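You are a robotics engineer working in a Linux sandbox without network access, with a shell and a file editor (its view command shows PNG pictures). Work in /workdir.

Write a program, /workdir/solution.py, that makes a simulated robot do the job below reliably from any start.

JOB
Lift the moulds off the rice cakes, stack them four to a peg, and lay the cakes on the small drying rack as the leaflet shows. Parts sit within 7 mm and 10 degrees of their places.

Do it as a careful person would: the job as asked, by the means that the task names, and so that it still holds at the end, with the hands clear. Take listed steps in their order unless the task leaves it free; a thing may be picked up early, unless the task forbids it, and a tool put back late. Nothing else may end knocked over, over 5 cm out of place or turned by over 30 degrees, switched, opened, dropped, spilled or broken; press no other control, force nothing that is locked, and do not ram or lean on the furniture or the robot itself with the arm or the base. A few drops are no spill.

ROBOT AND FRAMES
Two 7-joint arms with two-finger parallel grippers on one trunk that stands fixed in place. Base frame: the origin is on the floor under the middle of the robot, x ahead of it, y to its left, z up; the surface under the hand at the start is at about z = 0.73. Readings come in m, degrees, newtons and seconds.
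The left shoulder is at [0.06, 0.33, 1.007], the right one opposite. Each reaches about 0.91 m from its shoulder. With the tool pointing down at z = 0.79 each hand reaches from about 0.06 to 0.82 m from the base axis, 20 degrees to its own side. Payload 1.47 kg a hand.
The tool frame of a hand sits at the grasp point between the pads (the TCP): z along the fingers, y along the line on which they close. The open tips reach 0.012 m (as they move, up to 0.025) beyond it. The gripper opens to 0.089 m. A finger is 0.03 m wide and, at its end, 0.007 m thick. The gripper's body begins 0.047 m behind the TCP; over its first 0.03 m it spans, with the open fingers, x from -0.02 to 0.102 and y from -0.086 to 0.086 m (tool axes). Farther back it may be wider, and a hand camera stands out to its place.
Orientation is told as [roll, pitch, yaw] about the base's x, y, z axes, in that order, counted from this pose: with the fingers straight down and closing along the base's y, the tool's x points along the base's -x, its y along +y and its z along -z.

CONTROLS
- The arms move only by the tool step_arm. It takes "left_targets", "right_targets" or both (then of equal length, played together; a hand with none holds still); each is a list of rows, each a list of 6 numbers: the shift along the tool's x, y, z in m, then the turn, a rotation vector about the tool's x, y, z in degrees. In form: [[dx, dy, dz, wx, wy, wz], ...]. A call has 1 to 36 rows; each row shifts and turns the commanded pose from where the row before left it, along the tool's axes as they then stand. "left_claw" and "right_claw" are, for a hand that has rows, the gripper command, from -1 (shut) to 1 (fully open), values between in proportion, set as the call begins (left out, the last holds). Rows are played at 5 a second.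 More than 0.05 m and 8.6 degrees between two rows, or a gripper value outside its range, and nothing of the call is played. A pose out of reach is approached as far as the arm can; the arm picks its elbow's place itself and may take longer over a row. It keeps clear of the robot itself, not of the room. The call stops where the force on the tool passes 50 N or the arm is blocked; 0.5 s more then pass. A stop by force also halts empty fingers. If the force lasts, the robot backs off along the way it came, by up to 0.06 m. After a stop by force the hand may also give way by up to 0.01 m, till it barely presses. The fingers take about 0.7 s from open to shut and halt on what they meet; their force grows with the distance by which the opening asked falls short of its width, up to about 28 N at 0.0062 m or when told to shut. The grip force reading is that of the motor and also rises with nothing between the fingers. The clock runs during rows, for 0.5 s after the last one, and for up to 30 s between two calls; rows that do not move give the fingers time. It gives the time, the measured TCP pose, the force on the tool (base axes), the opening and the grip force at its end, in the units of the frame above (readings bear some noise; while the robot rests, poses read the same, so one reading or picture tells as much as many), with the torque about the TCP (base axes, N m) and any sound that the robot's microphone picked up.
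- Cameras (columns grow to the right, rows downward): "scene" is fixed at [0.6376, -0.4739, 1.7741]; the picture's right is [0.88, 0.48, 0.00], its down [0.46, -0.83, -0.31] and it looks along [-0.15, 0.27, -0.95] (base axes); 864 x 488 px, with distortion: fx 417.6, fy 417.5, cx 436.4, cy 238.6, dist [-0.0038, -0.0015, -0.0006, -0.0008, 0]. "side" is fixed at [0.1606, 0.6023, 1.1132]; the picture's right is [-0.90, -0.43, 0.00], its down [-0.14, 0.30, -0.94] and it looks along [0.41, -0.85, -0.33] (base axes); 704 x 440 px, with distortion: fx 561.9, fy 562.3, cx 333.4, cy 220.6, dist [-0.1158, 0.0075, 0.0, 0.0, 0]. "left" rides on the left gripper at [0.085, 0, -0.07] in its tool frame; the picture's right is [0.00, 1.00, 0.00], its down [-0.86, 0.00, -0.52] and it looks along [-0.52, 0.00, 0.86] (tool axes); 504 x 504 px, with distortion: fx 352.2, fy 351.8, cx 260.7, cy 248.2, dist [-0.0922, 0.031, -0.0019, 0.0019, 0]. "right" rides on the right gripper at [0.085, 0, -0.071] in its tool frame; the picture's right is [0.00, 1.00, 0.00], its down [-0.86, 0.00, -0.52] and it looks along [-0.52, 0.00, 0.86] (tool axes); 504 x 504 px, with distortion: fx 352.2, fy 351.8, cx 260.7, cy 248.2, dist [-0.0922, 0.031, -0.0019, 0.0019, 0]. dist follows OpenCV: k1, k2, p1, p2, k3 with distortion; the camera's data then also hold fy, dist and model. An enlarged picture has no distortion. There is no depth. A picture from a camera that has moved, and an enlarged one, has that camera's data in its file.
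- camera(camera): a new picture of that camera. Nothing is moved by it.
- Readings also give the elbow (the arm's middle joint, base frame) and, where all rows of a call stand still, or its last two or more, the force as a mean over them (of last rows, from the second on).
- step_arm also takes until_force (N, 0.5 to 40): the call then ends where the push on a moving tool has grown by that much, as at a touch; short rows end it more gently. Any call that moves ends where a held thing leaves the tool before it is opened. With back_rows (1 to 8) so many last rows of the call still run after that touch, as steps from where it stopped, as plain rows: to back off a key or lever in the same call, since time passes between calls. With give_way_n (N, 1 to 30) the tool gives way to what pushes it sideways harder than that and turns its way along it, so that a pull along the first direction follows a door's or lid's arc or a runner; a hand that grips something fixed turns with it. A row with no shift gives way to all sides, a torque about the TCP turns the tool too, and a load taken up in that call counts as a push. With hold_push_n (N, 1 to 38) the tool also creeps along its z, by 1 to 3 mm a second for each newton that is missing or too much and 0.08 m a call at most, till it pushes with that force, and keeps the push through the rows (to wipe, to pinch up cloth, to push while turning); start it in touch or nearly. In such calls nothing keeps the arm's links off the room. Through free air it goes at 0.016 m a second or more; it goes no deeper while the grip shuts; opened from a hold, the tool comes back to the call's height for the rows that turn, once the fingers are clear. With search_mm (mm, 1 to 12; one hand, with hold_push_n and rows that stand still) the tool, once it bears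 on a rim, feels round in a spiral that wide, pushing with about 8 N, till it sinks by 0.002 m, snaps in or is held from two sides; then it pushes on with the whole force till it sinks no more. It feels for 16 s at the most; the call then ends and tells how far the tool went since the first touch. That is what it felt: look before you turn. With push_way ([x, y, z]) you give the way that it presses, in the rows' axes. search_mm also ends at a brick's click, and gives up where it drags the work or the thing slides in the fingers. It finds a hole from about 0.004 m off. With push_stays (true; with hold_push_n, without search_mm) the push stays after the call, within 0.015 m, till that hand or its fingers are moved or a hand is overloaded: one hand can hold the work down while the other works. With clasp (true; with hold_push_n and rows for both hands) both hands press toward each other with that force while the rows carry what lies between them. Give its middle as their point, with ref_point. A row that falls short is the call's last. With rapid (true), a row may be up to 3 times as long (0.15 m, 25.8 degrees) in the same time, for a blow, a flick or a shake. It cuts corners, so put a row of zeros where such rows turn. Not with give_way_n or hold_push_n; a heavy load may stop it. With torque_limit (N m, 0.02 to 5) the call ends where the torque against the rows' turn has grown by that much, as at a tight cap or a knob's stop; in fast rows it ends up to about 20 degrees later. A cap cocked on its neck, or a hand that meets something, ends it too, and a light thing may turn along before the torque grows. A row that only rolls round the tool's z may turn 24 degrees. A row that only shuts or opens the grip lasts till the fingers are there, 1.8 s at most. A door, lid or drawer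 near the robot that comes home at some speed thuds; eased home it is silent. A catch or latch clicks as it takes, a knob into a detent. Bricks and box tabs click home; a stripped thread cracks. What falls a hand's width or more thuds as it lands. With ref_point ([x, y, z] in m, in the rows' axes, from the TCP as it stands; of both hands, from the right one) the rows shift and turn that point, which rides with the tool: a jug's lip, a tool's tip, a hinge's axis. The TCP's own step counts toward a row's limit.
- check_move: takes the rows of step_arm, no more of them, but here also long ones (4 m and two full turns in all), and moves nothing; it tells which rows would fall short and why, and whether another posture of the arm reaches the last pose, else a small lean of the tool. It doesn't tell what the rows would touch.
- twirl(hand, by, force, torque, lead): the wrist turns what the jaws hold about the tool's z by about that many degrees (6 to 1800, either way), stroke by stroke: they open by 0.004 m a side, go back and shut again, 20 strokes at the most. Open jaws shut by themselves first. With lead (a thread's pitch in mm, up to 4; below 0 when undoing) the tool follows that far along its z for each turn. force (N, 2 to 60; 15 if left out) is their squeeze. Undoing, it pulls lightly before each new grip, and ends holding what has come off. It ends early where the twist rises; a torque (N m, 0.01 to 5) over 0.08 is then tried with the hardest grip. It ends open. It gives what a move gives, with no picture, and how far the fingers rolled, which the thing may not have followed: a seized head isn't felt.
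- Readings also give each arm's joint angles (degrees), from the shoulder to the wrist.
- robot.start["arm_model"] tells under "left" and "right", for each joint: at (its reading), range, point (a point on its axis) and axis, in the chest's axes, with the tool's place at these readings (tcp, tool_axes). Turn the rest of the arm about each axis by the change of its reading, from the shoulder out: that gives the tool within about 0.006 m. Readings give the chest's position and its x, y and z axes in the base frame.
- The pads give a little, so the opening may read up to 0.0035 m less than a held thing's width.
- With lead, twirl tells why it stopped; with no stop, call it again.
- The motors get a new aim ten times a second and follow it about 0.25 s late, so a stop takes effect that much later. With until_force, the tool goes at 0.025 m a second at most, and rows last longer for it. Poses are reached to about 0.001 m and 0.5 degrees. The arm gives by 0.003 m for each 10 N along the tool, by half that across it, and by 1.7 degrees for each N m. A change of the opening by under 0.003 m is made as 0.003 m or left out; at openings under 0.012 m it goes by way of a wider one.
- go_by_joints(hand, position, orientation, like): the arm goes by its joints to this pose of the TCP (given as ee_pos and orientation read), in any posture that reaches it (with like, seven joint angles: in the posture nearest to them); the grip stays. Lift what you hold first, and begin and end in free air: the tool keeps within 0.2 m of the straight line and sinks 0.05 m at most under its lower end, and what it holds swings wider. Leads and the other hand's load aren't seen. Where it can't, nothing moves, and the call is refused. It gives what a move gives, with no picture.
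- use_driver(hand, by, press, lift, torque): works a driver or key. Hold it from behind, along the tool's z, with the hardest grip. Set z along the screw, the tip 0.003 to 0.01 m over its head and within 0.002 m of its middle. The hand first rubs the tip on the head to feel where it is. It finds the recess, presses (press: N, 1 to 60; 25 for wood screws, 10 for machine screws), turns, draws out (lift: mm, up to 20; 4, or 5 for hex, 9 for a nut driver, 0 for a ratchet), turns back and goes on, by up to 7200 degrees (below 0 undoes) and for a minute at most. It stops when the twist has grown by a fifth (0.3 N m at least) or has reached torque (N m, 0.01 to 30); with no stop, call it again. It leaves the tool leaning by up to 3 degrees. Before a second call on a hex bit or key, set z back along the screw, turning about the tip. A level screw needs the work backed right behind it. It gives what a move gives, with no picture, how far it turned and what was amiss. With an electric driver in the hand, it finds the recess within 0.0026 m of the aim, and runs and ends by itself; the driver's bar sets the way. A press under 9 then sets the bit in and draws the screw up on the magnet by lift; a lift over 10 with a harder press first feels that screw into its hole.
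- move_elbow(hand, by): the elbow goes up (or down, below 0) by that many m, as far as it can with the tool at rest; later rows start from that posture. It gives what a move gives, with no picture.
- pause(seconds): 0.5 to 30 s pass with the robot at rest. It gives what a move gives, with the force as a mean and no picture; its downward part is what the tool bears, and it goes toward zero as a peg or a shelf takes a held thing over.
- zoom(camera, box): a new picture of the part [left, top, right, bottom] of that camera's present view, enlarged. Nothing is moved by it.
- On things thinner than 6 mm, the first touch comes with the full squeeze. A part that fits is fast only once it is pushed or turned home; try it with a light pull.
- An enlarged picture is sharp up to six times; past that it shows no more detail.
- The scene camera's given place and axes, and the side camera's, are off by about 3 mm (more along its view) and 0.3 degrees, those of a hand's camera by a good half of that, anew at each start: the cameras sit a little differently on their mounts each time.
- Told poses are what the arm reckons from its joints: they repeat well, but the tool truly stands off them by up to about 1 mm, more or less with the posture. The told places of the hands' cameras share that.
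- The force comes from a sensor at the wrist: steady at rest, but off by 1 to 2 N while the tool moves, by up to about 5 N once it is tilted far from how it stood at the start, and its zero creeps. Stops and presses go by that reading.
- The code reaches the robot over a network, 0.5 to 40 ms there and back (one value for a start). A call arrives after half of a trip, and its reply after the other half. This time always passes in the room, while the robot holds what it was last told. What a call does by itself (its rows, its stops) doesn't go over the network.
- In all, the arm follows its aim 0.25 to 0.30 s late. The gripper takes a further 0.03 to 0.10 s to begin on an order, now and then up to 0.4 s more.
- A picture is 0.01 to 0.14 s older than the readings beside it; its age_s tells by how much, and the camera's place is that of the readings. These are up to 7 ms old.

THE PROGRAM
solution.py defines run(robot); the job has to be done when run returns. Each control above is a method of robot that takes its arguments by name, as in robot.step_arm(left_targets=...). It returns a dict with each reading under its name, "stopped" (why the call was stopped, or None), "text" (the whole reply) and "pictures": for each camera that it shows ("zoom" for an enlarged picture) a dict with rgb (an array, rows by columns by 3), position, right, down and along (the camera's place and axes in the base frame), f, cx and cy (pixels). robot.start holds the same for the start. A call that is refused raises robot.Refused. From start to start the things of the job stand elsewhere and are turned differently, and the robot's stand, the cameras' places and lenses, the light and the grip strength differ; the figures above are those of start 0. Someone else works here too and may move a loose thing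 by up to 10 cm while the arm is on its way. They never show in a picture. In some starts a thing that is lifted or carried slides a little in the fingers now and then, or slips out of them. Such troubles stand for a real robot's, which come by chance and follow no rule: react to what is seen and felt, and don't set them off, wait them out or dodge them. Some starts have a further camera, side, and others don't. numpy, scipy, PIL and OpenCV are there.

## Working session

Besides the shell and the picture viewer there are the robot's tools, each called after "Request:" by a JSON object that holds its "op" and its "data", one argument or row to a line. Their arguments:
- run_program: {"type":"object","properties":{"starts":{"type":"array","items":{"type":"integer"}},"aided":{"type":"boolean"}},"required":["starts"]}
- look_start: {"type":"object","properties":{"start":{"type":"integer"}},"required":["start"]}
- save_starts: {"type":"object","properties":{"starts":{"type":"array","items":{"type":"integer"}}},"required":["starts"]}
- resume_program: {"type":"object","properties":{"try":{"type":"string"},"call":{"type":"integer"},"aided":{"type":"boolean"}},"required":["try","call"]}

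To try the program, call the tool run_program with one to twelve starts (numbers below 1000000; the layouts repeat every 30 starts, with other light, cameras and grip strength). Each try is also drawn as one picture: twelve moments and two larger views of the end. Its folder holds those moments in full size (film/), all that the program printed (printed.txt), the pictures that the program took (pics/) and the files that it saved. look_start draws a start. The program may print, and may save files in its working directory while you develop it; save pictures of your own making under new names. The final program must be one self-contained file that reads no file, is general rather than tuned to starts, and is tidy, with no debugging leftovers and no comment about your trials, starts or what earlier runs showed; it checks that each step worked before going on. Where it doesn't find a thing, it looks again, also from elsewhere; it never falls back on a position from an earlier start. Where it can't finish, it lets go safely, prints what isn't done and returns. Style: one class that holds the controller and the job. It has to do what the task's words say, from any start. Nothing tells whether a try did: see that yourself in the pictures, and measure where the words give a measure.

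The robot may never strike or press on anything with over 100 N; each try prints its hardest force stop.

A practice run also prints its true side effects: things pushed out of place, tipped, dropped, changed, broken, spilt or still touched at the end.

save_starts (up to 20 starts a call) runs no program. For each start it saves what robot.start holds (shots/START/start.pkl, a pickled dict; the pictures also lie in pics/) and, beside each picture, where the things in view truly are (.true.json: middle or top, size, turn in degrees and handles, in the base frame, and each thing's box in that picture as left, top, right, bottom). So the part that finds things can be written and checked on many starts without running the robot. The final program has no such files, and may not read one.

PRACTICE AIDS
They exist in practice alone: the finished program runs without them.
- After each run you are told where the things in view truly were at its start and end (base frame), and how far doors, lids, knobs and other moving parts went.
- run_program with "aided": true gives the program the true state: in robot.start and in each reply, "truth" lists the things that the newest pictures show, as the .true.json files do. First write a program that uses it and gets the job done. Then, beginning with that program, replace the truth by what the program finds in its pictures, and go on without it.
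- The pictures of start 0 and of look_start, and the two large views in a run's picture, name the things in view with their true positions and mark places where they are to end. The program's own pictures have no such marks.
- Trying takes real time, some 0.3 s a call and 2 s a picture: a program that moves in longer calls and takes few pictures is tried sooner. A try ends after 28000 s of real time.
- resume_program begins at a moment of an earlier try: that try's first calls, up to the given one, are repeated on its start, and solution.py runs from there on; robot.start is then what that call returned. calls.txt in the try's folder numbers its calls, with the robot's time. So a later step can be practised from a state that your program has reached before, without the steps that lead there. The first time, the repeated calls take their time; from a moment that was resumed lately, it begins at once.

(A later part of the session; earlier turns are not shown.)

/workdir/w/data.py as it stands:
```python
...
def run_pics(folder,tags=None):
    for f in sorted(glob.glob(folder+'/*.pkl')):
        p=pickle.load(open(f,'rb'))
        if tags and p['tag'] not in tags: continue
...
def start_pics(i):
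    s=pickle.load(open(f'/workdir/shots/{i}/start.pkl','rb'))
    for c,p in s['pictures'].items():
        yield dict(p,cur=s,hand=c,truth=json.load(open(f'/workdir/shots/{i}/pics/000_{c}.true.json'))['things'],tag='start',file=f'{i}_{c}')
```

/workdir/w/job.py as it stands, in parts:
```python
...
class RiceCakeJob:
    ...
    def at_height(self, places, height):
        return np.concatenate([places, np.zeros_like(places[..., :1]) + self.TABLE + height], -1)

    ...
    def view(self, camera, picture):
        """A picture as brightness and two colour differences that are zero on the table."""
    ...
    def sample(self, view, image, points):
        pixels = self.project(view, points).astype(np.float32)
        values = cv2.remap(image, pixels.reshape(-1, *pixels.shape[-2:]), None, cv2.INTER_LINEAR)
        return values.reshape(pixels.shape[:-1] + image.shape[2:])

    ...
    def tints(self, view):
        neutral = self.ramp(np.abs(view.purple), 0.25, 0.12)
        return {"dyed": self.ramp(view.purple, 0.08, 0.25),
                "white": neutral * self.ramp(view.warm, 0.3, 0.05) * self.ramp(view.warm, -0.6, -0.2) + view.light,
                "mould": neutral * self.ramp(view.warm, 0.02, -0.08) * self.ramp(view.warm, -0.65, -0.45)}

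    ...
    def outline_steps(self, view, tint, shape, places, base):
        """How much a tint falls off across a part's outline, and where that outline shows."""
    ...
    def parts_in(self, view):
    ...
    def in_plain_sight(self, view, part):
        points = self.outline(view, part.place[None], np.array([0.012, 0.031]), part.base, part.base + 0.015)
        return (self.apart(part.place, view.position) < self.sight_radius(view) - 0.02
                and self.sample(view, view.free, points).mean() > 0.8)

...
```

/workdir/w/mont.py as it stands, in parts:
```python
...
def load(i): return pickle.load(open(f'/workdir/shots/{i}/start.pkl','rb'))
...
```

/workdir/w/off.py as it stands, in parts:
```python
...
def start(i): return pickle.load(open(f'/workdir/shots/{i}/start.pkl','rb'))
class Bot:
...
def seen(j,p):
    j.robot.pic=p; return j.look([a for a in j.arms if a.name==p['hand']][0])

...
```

```bash
cd /workdir && sed -n 760,1029p w/job.py; cat w/dbg.py; cat w/mk.sh; cat w/off.py
```

```text
    def update_parts(self, view):
        """Take in the parts that a view shows, and forget those that it shows to be gone."""
        for peg in self.to_base(self.rack, self.PEGS):
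            self.hide_post(view, peg, self.MOULD.radius + 0.002, self.RACK_TOP, self.PEG_TOP)
        found = self.parts_in(view)
        self.parts = [part for part in self.parts if self.twin(part, found) or not self.in_plain_sight(view, part)]
        for new in found:
            old = self.twin(new, self.parts)
            if old is None:
                self.parts.append(new)
            elif new.doubt < 1.15 * old.doubt or self.apart(new.place, old.place) > 0.008:
                vars(old).update(vars(new))

    def mould_edges(self, view, middles, axes, gap):
        """How well the picture's edges follow moulds with these middles and axes."""
        spokes = np.pad(self.CIRCLE, ((0, 0), (0, 1))) @ axes.swapaxes(1, 2)
        up = axes[:, None, :, 2] * self.MOULD.height / 2
        outer, inner = self.MOULD.radius, self.MOULD.radius - self.MOULD_WALL
        facing = ((view.position - middles[:, None] - outer * spokes) * spokes).sum(-1, keepdims=True) > 0
        colours = np.dstack([view.light, view.warm, view.purple])
        scores = []
        for radius, end in ((outer, up), (inner, up), (np.where(facing, outer, inner), -up)):
            edge = middles[:, None] + end + radius * spokes
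            step = self.sample(view, colours, edge + gap * spokes) - self.sample(view, colours, edge - gap * spokes)
            scores.append(np.tanh(np.linalg.norm(step, axis=-1) / 0.3) * self.sample(view, view.free, edge))
        return np.mean(scores, axis=(0, 2))

    def measure_held_mould(self, view):
        """Find where the mould sits between the fingers, and the tool's tilt that levels it."""
        def score(tries, gap):
            axes = view.tool @ self.tool_axes(0, tries[:, 3]).swapaxes(1, 2)
            return self.mould_edges(view, view.tcp + tries[:, :3] @ view.tool.T, axes, gap)

        fits = []
        for spread in ((0.002, 0.001, 0.002, 4), (0.005, 0.001, 0.005, 15)):
            rough = self.best_fit(lambda tries: score(tries, 0.001), np.r_[self.held.offset, self.held.tilt], spread)
            fits.append(self.best_fit(lambda tries: score(tries, 0.0004), rough, (0.0007, 0.0005, 0.0007, 2), 4))
        best = fits[score(np.array(fits), 0.0004).argmax()]
        self.held.offset, self.held.tilt = best[:3], best[3]

    def still_held(self, view):
        """Tell by the grip's force, and for a soft cake by its colour and grain too."""
        force = self.read(self.held.arm, "grasp_force")
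        if self.held.kind == "mould":
            return force > 3 and self.read(self.held.arm, "grip_width") > self.MOULD.tight + 0.0015
        place, base = self.held_place(view)
        top = self.at_height(place + self.grid((0.013, 0.013), 0.001), base + self.CAKE.height)
        grain = np.median(self.sample(view, np.abs(view.light - self.blur(view.light, 5)), top))
        return force > 1.0 or (grain > 0.025 and self.cake_kind(view, place, base) == self.held.kind)

    # ------------------------------------------------------------------ moving a part

    def pick(self, route):
        """Come down on a part in stages, looking at each, and take it."""
        arm, part, pose = route.arm, route.part, route.pose
        offset = self.grip_offsets(part.shape, pose[4])
        self.travel(arm, self.raised(pose), part.shape.wide)
        for lift, step in ((self.CLOSE_LOOK, 0.012), (1e-6, 0.004)):
            view = self.look(arm)
            if self.on_rack(part.place) and not self.track_rack(view) and lift == self.CLOSE_LOOK:
                self.survey_rack()
                return False
            if lift == self.CLOSE_LOOK:
                part.doubt = np.inf
            self.update_parts(view)
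            pose = self.tool_poses(self.at_height(part.place, part.base + part.shape.height / 2), offset, *pose[3:])
            if not (any(other is part for other in self.loose_parts(part.kind))
                    and self.apart(pose, arm.pose) < 0.015
                    and self.clearance(pose, part.shape.wide, part) > -0.001):
                return False
            goals = [np.r_[pose[:2], arm.pose[2], pose[3:]], self.raised(pose, lift)]
            if not self.move(arm, *goals, guard=self.CAKE.guard if lift < 0.001 else None, step=step):
                if arm.pose[2] > pose[2] + lift + 0.003:
                    return False
        self.set_jaws(arm, part.shape.tight)
        self.parts = [other for other in self.parts if other is not part]
        self.held = Record(arm=arm, kind=part.kind, shape=part.shape, offset=offset, tilt=pose[4])
        return True

    def put_pose(self, spot):
        """The best pose that holds the carried part level at a spot, if there is one."""
        held = self.held
        if abs(held.tilt) > 25 or (spot.base < self.RACK_TOP and self.in_the_way(spot.place, held.shape)):
            return None
        poses, cost = self.stances(held.arm, spot, held.shape, held.shape.loose,
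                                   np.array([held.tilt]), held.offset[None])
        cost = cost[0] + np.abs(poses[0, :, 3] - held.arm.pose[3]) / 60
        return poses[0, cost.argmin()] if np.isfinite(cost.min()) else None

    def held_pose(self, spot, yaw):
        middle = self.at_height(spot.place, spot.base + self.held.shape.height / 2)
        return self.tool_poses(middle, self.held.offset, yaw, self.held.tilt)

    def check_load(self):
        """Look at the carried part; return the view past it, or None if it has slipped out."""
        view = self.look(self.held.arm)
        if not self.still_held(view):
            self.held = None
            return None
        if self.held.kind == "mould":
            self.measure_held_mould(view)
        self.hide_held(view)
        return view

    def lower(self, pose):
        """Lower the carried part by feel; let go if it has arrived."""
        arm, shape = self.held.arm, self.held.shape
        self.move(arm, np.r_[pose[:2], arm.pose[2], pose[3:]], pose, guard=shape.guard, step=0.004)
        if arm.pose[2] > pose[2] + 0.007:
            return False
        self.set_jaws(arm, shape.loose)
        self.held = None
        self.rise(arm)
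        return True

    def deliver(self, slot):
        """Bring the carried part to its slot, following the rack if it has been moved."""
        arm, wary = self.held.arm, True
        for _ in range(8):
            pose = self.put_pose(self.spot(slot))
            if pose is None:
                return False
            arrived = self.travel(arm, self.raised(pose))
            view = self.check_load()
            if view is None:
                return False
            if not arrived:
                continue
            if not self.track_rack(view) and wary:
                before = self.rack
                self.survey_rack()
                wary = self.apart(before, self.rack) > 0.01
                continue
            self.update_parts(view)
            pose = self.held_pose(self.spot(slot), pose[3])
            if self.put_pose(self.spot(slot)) is None or abs(pose[4] - arm.pose[4]) > 4:
                continue
            if slot.kind == "mould":
                pose[2] = max(pose[2] - 0.001, self.TABLE + self.PEG_TOP - self.PALM + 0.0015)
            else:
                self.move(arm, self.raised(pose, self.CLOSE_LOOK), step=0.012)
                view = self.check_load()
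                if view is None:
                    return False
                if not self.track_rack(view) and wary:
                    wary = False
                    continue
            if self.lower(pose):
                return True
        return False

    def spare_spots(self):
        """Free spots in the trays, and for a mould on the mat, those in reach of both arms first."""
        cells = self.grid((0.08, 0.04), 0.02).reshape(-1, 2)
        frames = self.trays + [self.mat_frame()] * (self.held.kind == "mould")
        places = [place for frame in frames for place in self.to_base(frame, cells)
                  if not self.in_the_way(place, Record(radius=0.045))]
        places.sort(key=lambda place: max(self.apart(place, arm.shoulder) for arm in self.arms))
        return [Record(place=place, base=self.support(place)) for place in places]

    def set_aside(self):
        """Put the carried part down on a free spot."""
        arm = self.held.arm
        self.held.tilt = np.clip(self.held.tilt, -16, 16)
        for _ in range(4):
            spot, pose = next(((spot, pose) for spot in self.spare_spots()
                               if (pose := self.put_pose(spot)) is not None), (None, None))
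            if spot is None:
                return
            arrived = self.travel(arm, self.raised(pose))
            view = self.check_load()
            if view is None:
                return
            self.held.tilt = pose[4]
            self.update_parts(view)
            if arrived and not self.in_the_way(spot.place, self.held.shape) and self.lower(pose):
                self.update_parts(self.look(arm))
                return

    def transfer(self, route):
        """Move one part and see where it has ended."""
        if not self.pick(route):
            return
        if route.slot and self.deliver(route.slot):
            if route.slot.kind == "mould":
                self.count_moulds(route.slot.peg)
            else:
                view = self.look(route.arm)
                if self.track_rack(view):
                    self.update_parts(view)
                else:
                    self.survey_rack()
        elif self.held:
            self.set_aside()

    # ------------------------------------------------------------------ the job

    def search(self, kind):
        """Look around, farther and farther, until every part of a kind is accounted for."""
        arm = next((arm for arm in self.arms if arm.name == self.active), self.arms[1])
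        frames = sorted([self.rack, *self.trays], key=lambda frame: self.apart(frame, arm.pose))
        places = [arm.pose[:2]] + [frame[:2] for frame in frames]
        places += [frame[:2] + way for way in ((-0.17, 0), (0.15, 0), (0, 0.17), (0, -0.1)) for frame in frames]
        for count, place in enumerate(places):
            if not self.missing(kind):
                return
            if count == 4 and kind == "mould":
                for peg in range(len(self.PEGS)):
                    self.count_moulds(peg)
            if self.apart(place, self.rack) < 0.01:
                self.survey_rack()
            elif view := self.look_over(place, 0.31):
                self.update_parts(view)

    def inspect(self):
        """Measure everything on the rack afresh."""
        for peg in range(len(self.PEGS)):
            self.count_moulds(peg)
        self.parts = [part for part in self.parts if not self.on_rack(part.place)]
        for turn in (0.0, 120.0):
            self.survey_rack(turn)
            if not any(map(self.missing, self.KINDS)):
                return

    def prepare(self):
        for camera in ("scene", "scene", "side"):
            if camera in self.robot.start["pictures"]:
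                if self.find_layout(self.view(camera, self.robot.camera(camera=camera)["pictures"][camera])):
                    return all(self.survey_tray(index) for index in range(len(self.trays))) and self.survey_rack()
        return False

    def next_route(self):
        """The next transfer in the leaflet's order, after a search for parts that are missing."""
        for kind in self.KINDS:
            if self.missing(kind) > self.written_off[kind]:
                self.search(kind)
                self.written_off[kind] = self.missing(kind)
            if route := self.plan(kind):
                return route
        return None

    def work(self):
        inspected = False
        for _ in range(self.MAX_TRANSFERS):
            route = self.next_route()
            if route:
                self.transfer(route)
            elif not inspected:
                self.inspect()
            if self.held or (inspected and not route):
                return
            inspected = not route

    def run(self):
        try:
            if self.prepare():
                self.work()
        except self.robot.Refused as refusal:
            print(f"The robot refused a call: {refusal}")
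        if self.trays:
            for arm in self.arms:
                if arm.name == self.active:
                    self.park(arm)
        undone = [f"{len(self.open_slots(kind))} {kind}" for kind in self.KINDS if self.open_slots(kind)]
        print("Not in place: " + ", ".join(undone) if undone else "All moulds are stacked and all cakes laid out.")


def run(robot):
    RiceCakeJob(robot).run()

# ===== debug harness =====
import time, pickle, copy, traceback
np.set_printoptions(precision=3, suppress=True, linewidth=220)
LOG = open('log.txt', 'w', buffering=1)
def log(*a): print(*a, file=LOG)
class Debug(RiceCakeJob):
    n = 0; all_truth = {}
    def move(self, arm, *g, **k):
        ok = super().move(arm, *g, **k); r = self.reading; place, _ = self.measured(arm)
        extra = [(q, r[q]) for q in r if not q.startswith(('left_', 'right_', 'chest', 'stopped')) and 'allow' not in q and q not in ('text', 'clock', 'pictures', 'truth')]
        log(f"    mv {arm.name[0]} t={r['clock']} {g[-1]} {'ok' if ok else 'SHORT'} err{((place - g[-1][:3]) * 1000).round(1)} F{self.read(arm, 'wrist_force')} w{self.read(arm, 'grip_width')} g{self.read(arm, 'grasp_force')} J{np.round(self.read(arm, 'joint angles')).astype(int)}", k, r['stopped'] or '', extra or '')
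        return ok
    def set_jaws(self, arm, o):
        super().set_jaws(arm, o); log(f"    jaws w{self.read(arm, 'grip_width')} g{self.read(arm, 'grasp_force')} F{self.read(arm, 'wrist_force')}")
    def look(self, arm):
        v = super().look(arm); self.n += 1; r = self.reading; p = dict(r['pictures'][arm.name]); rgb = p.pop('rgb')
        tag = traceback.extract_stack()[-2].name
        cv2.imwrite(f'{self.n:03d}_{tag}.jpg', rgb[..., ::-1], [cv2.IMWRITE_JPEG_QUALITY, 97, cv2.IMWRITE_JPEG_SAMPLING_FACTOR, cv2.IMWRITE_JPEG_SAMPLING_FACTOR_444])
        state = {k: getattr(self, k) for k in ('trays', 'borders', 'parts', 'casts', 'stacks', 'rack', 'held', 'arms')}
        pickle.dump(dict(p, cur={k: x for k, x in r.items() if k not in ('pictures', 'arm_model')}, truth=r.get('truth'), hand=arm.name, tag=tag, state=state), open(f'{self.n:03d}_{tag}.pkl', 'wb'))
        note = ''
        if r.get('truth'):
            self.all_truth = {k: t for k, t in self.all_truth.items() if not any(self.apart(np.array(u['centre']), np.array(t['centre'])) < .02 for u in r['truth'])} | {(t['name'], tuple(t['centre'])): t for t in r['truth']}
            for t in r['truth']:
                c = np.array(t['centre'])
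                if 'rack' in t['name']: self.true_rack = np.r_[c[:2], np.radians(t['yaw'])]
                elif np.linalg.norm(c - v.tcp) < 0.045 and self.held: note += f" true-in-hand {t['name'][:5]} {((c - v.tcp) @ v.tool * 1000).round(1)} tilt {t['tilt']}"
        log(f'  look {self.n} {tag} {arm.name}' + note)
        return v
    def match(self, image, pattern, frame, turns, step):
        f, q = super().match(image, pattern, frame, turns, step); self.lastfit = q
        if pattern is self.weave: log(f'    weave fit {q:.2f} shift {((f[:2] - frame[:2]) * 1000).round(1)} {np.degrees(f[2] - frame[2]):.1f}')
        else: log(f'    outline {f} fit {q:.2f}')
        return f, q
    def update_parts(self, v):
        before = list(self.parts); super().update_parts(v)
        if self.weave is not None and not hasattr(self, 'saved'): self.saved = 1; np.save('weave.npy', self.weave)
        new = [p for p in self.parts if not any(p is q for q in before)]; gone = [p for p in before if not any(p is q for q in self.parts)]
        f = lambda L: ' '.join(f'{p.kind}{p.place}' for p in L)
        if new or gone: log('    parts', '+ ' + f(new) if new else '', '- ' + f(gone) if gone else '')
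    def still_held(self, v):
        r = super().still_held(v)
        if not r: log('LOST', self.held.kind)
        return r
    def measure_held_mould(self, v):
        was = np.r_[self.held.offset * 1000, self.held.tilt].round(1); super().measure_held_mould(v); log('    in hand', was, '->', np.r_[self.held.offset * 1000, self.held.tilt].round(1))
    def transfer(self, r):
        log(f'TRANSFER {r.part.kind} {r.part.place} {r.arm.name} cost {r.cost:.1f} pose {r.pose} slot {r.slot and r.slot.local} t={self.reading["clock"]}')
        true = [np.array(t['centre'][:2]) for t in self.all_truth.values() if r.part.kind[:4] in t['name'] and self.apart(np.array(t['centre']), r.part.place) < .015]
        was = r.part.place; super().transfer(r)
        if true: log('  PICK err planned', ((was - true[0]) * 1000).round(1), 'final', ((r.part.place - true[0]) * 1000).round(1))
        if r.slot and r.slot.kind != 'mould':
            s = self.spot(r.slot).place; near = [p for p in self.parts if self.apart(p.place, s) < 0.03]
            true = [(self.to_local(self.true_rack, np.array(t['centre'])) - r.slot.local, t['tilt']) for t in self.reading.get('truth') or [] if 'cake' in t['name'] and self.apart(np.array(t['centre']), s) < 0.03]
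            log('  RESULT seen', [((self.to_local(self.rack, p.place) - r.slot.local) * 1000).round(1) for p in near], 'true', [((e * 1000).round(1), t) for e, t in true])
def wrap(name):
    def f(self, *a, **k):
        if name in ('search', 'inspect', 'set_aside', 'survey_rack'): log(name.upper(), a)
        r = getattr(RiceCakeJob, name)(self, *a, **k); log(f'  {name} -> {(r * 1000).round(1) if name == "calibrate" else r}', self.stacks if name == 'count_moulds' else ''); return r
    setattr(Debug, name, f)
for name in ('pick', 'deliver', 'count_moulds', 'search', 'inspect', 'set_aside', 'survey_rack', 'survey_tray', 'raise_elbow', 'calibrate'): wrap(name)
def run(robot):
    j = Debug(robot)
    if ZOOM: cv2.imwrite('leaf.png', robot.zoom(camera='scene', box=ZOOM)['pictures']['zoom']['rgb'][..., ::-1])
    try: j.run()
    except Exception: log(traceback.format_exc()); print(traceback.format_exc()[-600:])
    log('END', j.reading['clock'], [(s.kind[0], ((j.to_local(j.rack, p.place) - s.local) * 1000).round(1).tolist()) for s in j.slots if s.kind != 'mould' and (p := j.occupant(s))])
ZOOM = None
cd /workdir; cat w/job.py w/dbg.py > solution.py
"""offline helpers for job.py"""
import sys; sys.path.insert(0,'/workdir/w')
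import job,pickle,json,time,numpy as np,cv2
from job import RiceCakeJob as J, Record
from data import *
import layouts
np.set_printoptions(precision=3,suppress=True,linewidth=200)
def start(i): return pickle.load(open(f'/workdir/shots/{i}/start.pkl','rb'))
class Bot:
    class Refused(Exception): pass
    def __init__(s,st): s.start=st; s.pic=None
    def camera(s,camera): return dict(s.pic['cur'],pictures={camera:s.pic})
def rack_of(p):
    for t in p['truth']:
        if 'rack' in t['name']: return np.r_[t['centre'][:2], np.radians(t['yaw'])]
def seen(j,p):
    j.robot.pic=p; return j.look([a for a in j.arms if a.name==p['hand']][0])

def true_trays(T):
    out=[]
    for sg in (1,-1):
        P=np.array([p for k,p in T['cakes'] if sg*(p[1]-T['rack'][1])>0]); v=np.linalg.svd(P-P.mean(0))[2][0]; v*=np.sign(v[0]); out.append(np.r_[P.mean(0),np.arctan2(v[1],v[0])])
    return out
```

```bash
cd /workdir && grep -n -B14 "pick -> False" runs/012_start3/log.txt | cut -c1-260; echo; grep -n "'guard': 3.0\|'guard': 6.0" runs/012_start3/log.txt | cut -c1-330 | sed -n '1,6p;17,26p'
```

```text
201-    mv r t=254.1 [  0.703  -0.165   0.816 104.462   1.756] ok err[ 0.8 -0.5  3.6] F[-0.4, -0.3, 3.6] w0.0588 g17.0 J[ 22  48 -12  71   8  61  86] {'guard': 6.0, 'step': 0.004}  
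202-    mv r t=255.5 [  0.703  -0.165   0.816 104.462   1.756] ok err[ 0.7 -0.3  0.5] F[0.1, 0.0, -0.3] w0.066 g0.1 J[ 22  48 -12  72   8  61  86] {'opening': 0.066}  
203-    jaws w0.066 g0.0 F[0.2, 0.0, -0.3]
204-    mv r t=257.9 [  0.703  -0.165   0.86  104.462   1.756] ok err[ 0.3 -0.5  1.5] F[0.1, 0.0, -0.5] w0.066 g0.0 J[ 22  46 -12  69   8  66  86] {}  
205-  deliver -> True 
206-    mv r t=259.3 [  0.717  -0.219   0.865 104.299   0.   ] ok err[ 0.3 -1.   1.1] F[0.3, 0.2, -0.3] w0.0888 g0.0 J[ 17  46 -12  68   9  67  80] {'opening': 0.089}  
207-  look 35 look_over right
208-    weave fit 0.75 shift [0.1 1. ] 0.0
209-  count_moulds -> 3.967658754081015 [4, 3]
210-  PICK err planned [1.8 1.1] final [-1.   1.8]
211-TRANSFER mould [0.423 0.121] right cost 1.3 pose [  0.422   0.121   0.758 178.679   4.   ] slot [0.07 0.11] t=259.3
212-    mv r t=263.4 [  0.422   0.121   0.86  178.679   4.   ] ok err[ 0.  -1.1  1.3] F[0.3, 0.0, -0.3] w0.0708 g0.1 J[ 46  25   7 102  -8  51  59] {'opening': 0.071}  
213-  look 36 pick right
214-    parts  - mould[0.423 0.121]
215:  pick -> False 

43:    mv r t=53.1 [  0.633  -0.493   0.759 231.954   8.   ] ok err[ 1.  -0.5  0.9] F[0.2, 0.0, 0.0] w0.0708 g0.1 J[-20  38   2 100   9  39 -77] {'guard': 3.0, 'step': 0.004}  
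53:    mv r t=69.0 [  0.701  -0.168   0.776 209.352   9.476] ok err[ 1.  -0.2  1. ] F[-1.1, -0.4, 2.0] w0.0584 g16.1 J[ 12  44   2  88   2  39 -18] {'guard': 6.0, 'step': 0.004}  
67:    mv r t=88.2 [  0.646  -0.573   0.759 142.378   8.   ] ok err[ 2.  -0.4  0.3] F[0.2, -0.1, 0.1] w0.0704 g0.0 J[ -9  44 -15  94  14  36   7] {'guard': 3.0, 'step': 0.004}  
77:    mv r t=103.2 [  0.689  -0.303   0.776 144.621   9.435] ok err[ 2.  -0.6  1.1] F[-0.7, -0.2, 2.0] w0.0588 g16.6 J[ 16  41 -14  95   5  38  37] {'guard': 6.0, 'step': 0.004}  
91:    mv r t=119.4 [  0.562  -0.588   0.758 137.719   4.   ] ok err[ 2.9 -0.5  0.6] F[0.3, 0.2, 0.0] w0.0708 g0.1 J[-10  35 -18 109  16  35   5] {'guard': 3.0, 'step': 0.004}  
101:    mv r t=134.3 [  0.69   -0.304   0.785 137.391   5.439] SHORT err[ 2.7 -0.2  4.5] F[-1.1, -0.2, 4.6] w0.0588 g16.5 J[ 15  42 -14  90   7  46  42] {'guard': 6.0, 'step': 0.004}  
246:    mv r t=303.1 [  0.511   0.126   0.758 240.621   0.   ] ok err[ 0.1 -1.3  2.4] F[0.2, 0.1, -0.1] w0.064 g0.0 J[ 34  49  16  82 -15  51  -7] {'guard': 3.0, 'step': 0.004}  
258:    mv r t=317.4 [  0.626  -0.194   0.769 200.966   0.   ] SHORT err[-0.2 -1.   2.9] F[0.4, 0.0, -0.1] w0.044 g2.2 J[  9  36   5 101  -4  43  -5] {'guard': 3.0, 'step': 0.004} stopped in row 11 (right hand): the force on the tool changed by as much as was asked; the commanded pose now lies on the row's line, as far along as 
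274:    mv r t=332.6 [  0.635  -0.491   0.758 141.826   0.   ] ok err[ 0.2 -0.3  0.7] F[0.2, 0.0, -0.4] w0.0636 g0.0 J[-8 40 -9 96  8 44 17] {'guard': 3.0, 'step': 0.004}  
286:    mv r t=346.2 [  0.62   -0.263   0.769 149.262   0.   ] SHORT err[-0.1 -0.5  1.1] F[0.2, -0.1, -0.1] w0.044 g2.1 J[ 10  33  -4 106   3  41  36] {'guard': 3.0, 'step': 0.004} stopped in row 11 (right hand): the force on the tool changed by as much as was asked; the commanded pose now lies on the row's line, as far along as
301:    mv r t=361.5 [  0.598   0.039   0.758 177.253   0.   ] ok err[-0.   0.2 -0.2] F[0.3, 0.0, -0.4] w0.0636 g0.0 J[31 51  5 77 -5 52 40] {'guard': 3.0, 'step': 0.004}  
313:    mv r t=375.4 [  0.632  -0.125   0.769 177.265   0.   ] SHORT err[ 0.3 -0.4  0.3] F[0.1, -0.3, -0.1] w0.044 g3.7 J[17 41  3 93 -3 47 24] {'guard': 3.0, 'step': 0.004} stopped in row 11 (right hand): the force on the tool changed by as much as was asked; the commanded pose now lies on the row's line, as far along as the to
329:    mv r t=391.3 [  0.566  -0.59    0.758 145.3     0.   ] ok err[ 1.   0.5 -0.3] F[0.1, -0.3, -0.5] w0.0636 g0.1 J[-17  36 -11 104  10  41   1] {'guard': 3.0, 'step': 0.004}  
341:    mv r t=405.3 [  0.614  -0.332   0.769 172.104   0.   ] ok err[0.4 0.3 0.1] F[0.6, -0.4, 0.2] w0.044 g2.3 J[  2  32  -2 108   1  40   7] {'guard': 3.0, 'step': 0.004}  
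357:    mv r t=420.8 [  0.648  -0.574   0.758 232.389   0.   ] ok err[ 0.6  0.3 -0.2] F[0.2, -0.3, -0.4] w0.0636 g0.0 J[-25  47   3  83  -3  50 -73] {'guard': 3.0, 'step': 0.004}  
369:    mv r t=435.0 [  0.546  -0.327   0.769 232.85    0.   ] ok err[-0.2  0.2  0.1] F[0.2, 0.1, 1.1] w0.044 g2.2 J[ -9  22   9 125  -6  33 -48] {'guard': 3.0, 'step': 0.004}  
```

```bash
cd /workdir && cat runs/012_start3/printed.txt | head -50; ls runs; python3 -c "
import json;print(json.dumps(json.load(open('start0/pics/000_scene.true.json')))[:1500])" 2>/dev/null || ls shots/0/pics
```

```text
All moulds are stacked and all cakes laid out.
003_start0
004_start0
005_start1
006_start0
007_start0
008_start0
008_start2
008_start7
009_start0
009_start2
009_start7
010_start0
010_start1
010_start3
010_start4
010_start5
010_start7
011_start3
012_start3
012_start8
000_left.json
000_left.png
000_left.true.json
000_right.json
000_right.png
000_right.true.json
000_scene.json
000_scene.png
000_scene.true.json
000_side.json
000_side.png
000_side.true.json
```

```bash
cd /workdir && sed -n 211,240p runs/012_start3/log.txt | cut -c1-220; ls runs/012_start3 | head -20; cat runs/012_start3/calls.txt | sed -n 1,6p | cut -c1-200
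```

```text
TRANSFER mould [0.423 0.121] right cost 1.3 pose [  0.422   0.121   0.758 178.679   4.   ] slot [0.07 0.11] t=259.3
    mv r t=263.4 [  0.422   0.121   0.86  178.679   4.   ] ok err[ 0.  -1.1  1.3] F[0.3, 0.0, -0.3] w0.0708 g0.1 J[ 46  25   7 102  -8  51  59] {'opening': 0.071}  
  look 36 pick right
    parts  - mould[0.423 0.121]
  pick -> False 
TRANSFER mould [0.596 0.124] right cost 1.1 pose [  0.595   0.123   0.758 227.742   4.   ] slot [0.07 0.11] t=263.4
    mv r t=266.4 [  0.595   0.123   0.86  227.742   4.   ] ok err[-0.1 -1.2  2.4] F[0.4, 0.0, -0.2] w0.0708 g0.0 J[ 32  51  14  60 -12  66  -3] {'opening': 0.071}  
  look 37 pick right
    mv r t=269.8 [  0.595   0.123   0.784 227.742   4.   ] ok err[ 0.6 -1.5  1.7] F[0.3, 0.1, -0.2] w0.0708 g0.1 J[ 32  56  13  64 -12  57  -2] {'guard': None, 'step': 0.012}  
  look 38 pick right
    mv r t=272.8 [  0.595   0.123   0.758 227.742   4.   ] ok err[-0.2 -1.8  1.6] F[0.4, 0.0, -0.1] w0.0708 g0.0 J[ 32  59  13  64 -13  54  -2] {'guard': 3.0, 'step': 0.004}  
    mv r t=274.8 [  0.595   0.123   0.758 227.742   4.   ] ok err[-0.2 -1.8  1.7] F[0.4, 0.0, -0.1] w0.0588 g16.9 J[ 32  58  13  64 -13  54  -2] {'opening': 0.054}  
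    jaws w0.0588 g16.4 F[0.3, -0.1, -0.2]
  pick -> True 
    mv r t=277.6 [  0.595   0.123   0.784 227.742   4.   ] ok err[ 0.2 -0.4  2. ] F[0.2, 0.0, -0.5] w0.0588 g16.2 J[ 32  56  13  64 -12  57  -2] {'step': 0.008}  
    mv r t=279.2 [  0.595   0.123   0.86  227.742   4.   ] ok err[ 0.1 -1.2  1.5] F[0.1, 0.0, -0.7] w0.0588 g16.3 J[ 32  51  14  60 -11  66  -3] {}  
    mv r t=282.6 [  0.691  -0.305   0.86  227.301   4.   ] ok err[ 0.8 -0.9  1.5] F[0.3, 0.0, -0.4] w0.0588 g16.3 J[ -7  36  11  86  -4  56 -44] {'opening': None}  
  look 39 check_load right true-in-hand deep  [ 0.2  0.2 19.6] tilt 0
    in hand [-0.1  0.  17.7  4. ] -> [ 1.1 -0.7 18.1  5.7]
    weave fit 0.78 shift [0. 0.] 0.0
    mv r t=287.1 [  0.69   -0.307   0.817 227.301   5.719] ok err[ 0.8 -0.9  3.8] F[-0.5, 0.1, 3.0] w0.0588 g16.3 J[ -8  38  11  90  -3  49 -45] {'guard': 6.0, 'step': 0.004}  
    mv r t=288.5 [  0.69   -0.307   0.817 227.301   5.719] ok err[ 0.5 -0.8  1.6] F[0.2, 0.0, -0.2] w0.066 g0.0 J[ -8  38  11  90  -3  49 -45] {'opening': 0.066}  
    jaws w0.066 g0.0 F[0.3, 0.0, -0.2]
    mv r t=291.0 [  0.69   -0.307   0.86  227.301   5.719] ok err[ 0.5 -1.1  1.7] F[0.1, 0.1, -0.4] w0.066 g0.1 J[ -8  35  11  88  -3  54 -45] {}  
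  deliver -> True 
    mv r t=292.5 [  0.723  -0.259   0.865 234.801   0.   ] ok err[-0.1 -1.   1.5] F[0.3, -0.3, -0.6] w0.0888 g0.1 J[ -1  46  11  67  -8  67 -45] {'opening': 0.089}  
  look 40 look_over right
    weave fit 0.74 shift [-0.1 -1. ] 0.0
  count_moulds -> 4.127820056443897 [4, 4]
  PICK err planned [0.1 1.8] final [-0.5  1.6]
001_look_over.jpg
001_look_over.pkl
002_look_over.jpg
002_look_over.pkl
003_look_over.jpg
003_look_over.pkl
004_look_over.jpg
004_look_over.pkl
005_look_over.jpg
005_look_over.pkl
006_look_over.jpg
006_look_over.pkl
007_look_over.jpg
007_look_over.pkl
008_pick.jpg
008_pick.pkl
009_pick.jpg
009_pick.pkl
010_check_load.jpg
010_check_load.pkl
1 0.1 s camera
2 3.2 s step_arm
3 3.2 s camera
4 6.6 s step_arm
5 6.7 s camera
6 11.7 s step_arm
```

View /workdir/runs/012_start3/036_pick.jpg

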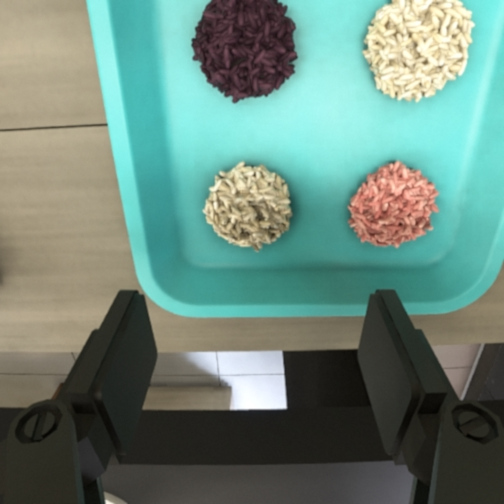

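```bash
cd /workdir && grep -n "parts\|TRANSFER\|look " runs/012_start3/log.txt | cut -c1-250 | sed -n 1,75p
```

```text
6:  look 1 look_over left
9:  look 2 look_over left
11:  look 3 look_over left
14:    parts + black[0.597 0.038] pink[0.426 0.041] black[0.512 0.125] pink[0.598 0.124] white[0.513 0.043] white[0.427 0.126] mould[0.511 0.04 ] mould[0.596 0.038] mould[0.512 0.125] mould[0.597 0.124] 
19:  look 4 look_over right
23:  look 5 look_over right
25:  look 6 look_over right
28:    parts + black[ 0.563 -0.589] pink[ 0.65  -0.576] pink[ 0.465 -0.519] black[ 0.636 -0.489] white[ 0.478 -0.603] white[ 0.549 -0.508] mould[ 0.564 -0.59 ] mould[ 0.649 -0.576] mould[ 0.55  -0.504] mould[ 0.635 -0.49 ] 
33:  look 7 look_over right
37:TRANSFER mould [ 0.635 -0.49 ] right cost 3.0 pose [  0.634  -0.492   0.759 231.954   8.   ] slot [-0.07  0.11] t=40.1
40:  look 8 pick right
42:  look 9 pick right
50:  look 10 check_load right
59:  look 11 look_over right
62:TRANSFER mould [ 0.649 -0.575] right cost 3.3 pose [  0.648  -0.574   0.759 142.378   8.   ] slot [0.07 0.11] t=75.8
64:  look 12 pick right
66:  look 13 pick right
74:  look 14 check_load right
83:  look 15 look_over right
86:TRANSFER mould [ 0.564 -0.59 ] right cost 0.8 pose [  0.563  -0.589   0.758 137.719   4.   ] slot [0.07 0.11] t=109.4
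88:  look 16 pick right
90:  look 17 pick right
98:  look 18 check_load right
107:  look 19 look_over right
110:TRANSFER mould [0.596 0.038] right cost 0.8 pose [  0.595   0.039   0.758 132.014   4.   ] slot [-0.07  0.11] t=140.2
112:  look 20 pick right
114:  look 21 pick right
122:  look 22 check_load right true-in-hand deep  [ 3.2  0.3 15.4] tilt 0
131:  look 23 look_over right
135:TRANSFER mould [0.512 0.125] right cost 0.0 pose [  0.512   0.125   0.757 120.208   0.   ] slot [-0.07  0.11] t=171.6
137:  look 24 pick right
139:  look 25 pick right
147:  look 26 check_load right true-in-hand deep  [ 2.3 -0.1 17.8] tilt 0
156:  look 27 look_over right
160:TRANSFER mould [ 0.55  -0.504] right cost 0.0 pose [  0.55   -0.504   0.757 122.972   0.   ] slot [0.07 0.11] t=201.3
162:  look 28 pick right
164:  look 29 pick right
172:  look 30 check_load right true-in-hand deep  [ 1.9  0.3 15.4] tilt 1
181:  look 31 look_over right
185:TRANSFER mould [0.511 0.039] right cost 0.0 pose [  0.511   0.039   0.757 106.809   0.   ] slot [-0.07  0.11] t=230.1
187:  look 32 pick right
188:    parts + mould[0.423 0.121] 
190:  look 33 pick right
198:  look 34 check_load right true-in-hand deep  [ 1.7  0.3 18.4] tilt 0
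207:  look 35 look_over right
211:TRANSFER mould [0.423 0.121] right cost 1.3 pose [  0.422   0.121   0.758 178.679   4.   ] slot [0.07 0.11] t=259.3
213:  look 36 pick right
214:    parts  - mould[0.423 0.121]
216:TRANSFER mould [0.596 0.124] right cost 1.1 pose [  0.595   0.123   0.758 227.742   4.   ] slot [0.07 0.11] t=263.4
218:  look 37 pick right
220:  look 38 pick right
228:  look 39 check_load right true-in-hand deep  [ 0.2  0.2 19.6] tilt 0
237:  look 40 look_over right
241:TRANSFER black [0.508 0.128] right cost 0.7 pose [  0.508   0.128   0.758 240.621   0.   ] slot [-0.035  0.035] t=292.5
243:  look 41 pick right
245:  look 42 pick right
253:  look 43 check_load right true-in-hand black [-1.9 -0.3 18.4] tilt 0
256:  look 44 check_load right true-in-hand black [-2.2  0.1 19.3] tilt 0
264:  look 45 transfer right
266:    parts + black[ 0.626 -0.194] 
269:TRANSFER black [ 0.634 -0.491] right cost 1.2 pose [  0.634  -0.491   0.758 141.826   0.   ] slot [0.035 0.035] t=323.0
271:  look 46 pick right
273:  look 47 pick right
281:  look 48 check_load right
284:  look 49 check_load right
292:  look 50 transfer right
294:    parts + black[ 0.622 -0.263] 
296:TRANSFER black [0.596 0.042] right cost 5.5 pose [  0.596   0.042   0.758 177.253   0.   ] slot [-0.104  0.035] t=351.9
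298:  look 51 pick right
300:  look 52 pick right
308:  look 53 check_load right true-in-hand black [-0.9 -0.3 16.6] tilt 0
311:  look 54 check_load right true-in-hand black [-1.1  0.2 15.9] tilt 0
319:  look 55 transfer right
321:    parts + black[ 0.632 -0.124] 
324:TRANSFER black [ 0.561 -0.587] right cost 6.7 pose [  0.561  -0.587   0.758 145.3     0.   ] slot [0.104 0.035] t=381.0
```

```bash
cd /workdir && cat w/data.py w/mm.py; python3 - <<'E'
import sys; sys.path.insert(0,'/workdir/w')
from off import *
import glob
p=pickle.load(open('runs/012_start3/032_pick.pkl','rb')); p['rgb']=cv2.imread('runs/012_start3/032_pick.jpg')[...,::-1].copy()
j=J(Bot(start(3))); vars(j).update(p['state'])
v=seen(j,p)
T=j.tints(v)
im=np.hstack([p['rgb'][...,::-1],cv2.cvtColor((T['mould']*255).astype(np.uint8),cv2.COLOR_GRAY2BGR)])
cv2.imwrite('/tmp/a.png',im)
for q in j.parts_in(v):
    tint=T['mould' if q.kind=='mould' else 'white' if q.kind=='white' else 'dyed']
    s,se=j.outline_steps(v,tint,q.shape,q.place[None],q.base); print(q.kind,q.place,np.percentile(s[se],[10,25,50]),se.mean())
E
```

```text
import os,pickle,glob,json,cv2,numpy as np
def run_pics(folder,tags=None):
    for f in sorted(glob.glob(folder+'/*.pkl')):
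        p=pickle.load(open(f,'rb'))
        if tags and p['tag'] not in tags: continue
        p['rgb']=cv2.imread(f[:-3]+('png' if os.path.exists(f[:-3]+'png') else 'jpg'))[...,::-1].copy(); p['file']=f; yield p
def start_pics(i):
    s=pickle.load(open(f'/workdir/shots/{i}/start.pkl','rb'))
    for c,p in s['pictures'].items():
        yield dict(p,cur=s,hand=c,truth=json.load(open(f'/workdir/shots/{i}/pics/000_{c}.true.json'))['things'],tag='start',file=f'{i}_{c}')
import sys,cv2,numpy as np
# usage: mm.py out cols scale files...
out,cols,sc=sys.argv[1],int(sys.argv[2]),float(sys.argv[3])
ims=[]
for f in sys.argv[4:]:
    m=cv2.imread(f); m=cv2.resize(m,None,fx=sc,fy=sc,interpolation=cv2.INTER_AREA if sc<1 else cv2.INTER_CUBIC); cv2.putText(m,f.split('/')[-1][:-4],(4,14),0,.5,(0,255,255),1); ims.append(m)
H=max(m.shape[0] for m in ims);W=max(m.shape[1] for m in ims)
o=np.zeros((H*((len(ims)+cols-1)//cols),W*cols,3),np.uint8)
for k,m in enumerate(ims): o[k//cols*H:k//cols*H+m.shape[0],k%cols*W:k%cols*W+m.shape[1]]=m
cv2.imwrite(out,o)
pink [0.422 0.04 ] [0.567 0.666 0.821] 0.8833333333333333
black [0.597 0.039] [0.648 0.667 0.816] 1.0
black [0.51  0.125] [0.332 0.451 0.628] 1.0
pink [0.599 0.13 ] [0.553 0.616 0.724] 0.6833333333333333
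white [0.509 0.036] [0.283 0.471 0.794] 1.0
white [0.422 0.128] [0.674 0.779 0.888] 0.65
mould [0.508 0.039] [0.93  0.953 0.984] 1.0
mould [0.423 0.121] [0.119 0.445 0.811] 0.6
mould [0.597 0.125] [0.608 0.785 0.965] 0.65
```

View /tmp/a.png

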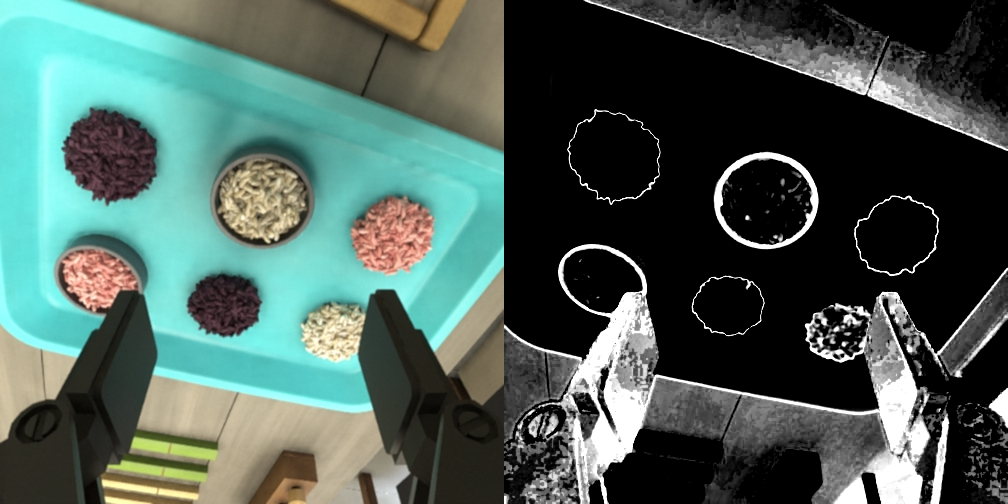

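```bash
cd /workdir && cat > w/u3.py <<'E'
import sys; sys.path.insert(0,'/workdir/w')
from off import *
for run,i in (('012_start3',3),('012_start8',8)):
    out=[]
    for p in run_pics('runs/'+run,('pick','look_over')):
        j=J(Bot(start(i))); vars(j).update(p['state'])
        if not any(q.kind=='mould' for q in j.parts): continue
        v=seen(j,p)
        for q in j.parts:
            if q.kind=='mould' and j.in_plain_sight(v,q):
                pts=j.at_height(q.place+0.0278*j.CIRCLE,q.base+0.015)[None]
                out.append(np.percentile(np.exp(j.sample(v,v.light,pts))-8,[50,90]))
    print(run,np.percentile(out,[5,50,95,100],axis=0).T)
out=[]
for i in range(30):
    for p in start_pics(i):
        if p['hand'] in('left','right'):
            j=J(Bot(start(i))); v=j.view(p['hand'],p)
            for t in p['truth']:
                if 'mould' in t['name']:
                    c=np.array(t['centre']); pts=j.at_height(c[:2]+0.0278*j.CIRCLE,0.018)[None]
                    out.append(np.percentile(np.exp(j.sample(v,v.light,pts))-8,[50,90]))
print(len(out),np.percentile(out,[5,50,95,100],axis=0).T)
E
python3 w/u3.py
```

```text
012_start3 [[ 70.73   85.248 123.46  140.205]
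 [ 86.115 125.005 152.194 198.37 ]]
012_start8 [[ 80.566 101.233 137.155 148.557]
 [ 97.156 123.866 149.279 167.336]]
300 [[ -7.     -7.    134.751 152.353]
 [ -7.     17.711 157.954 176.205]]
```

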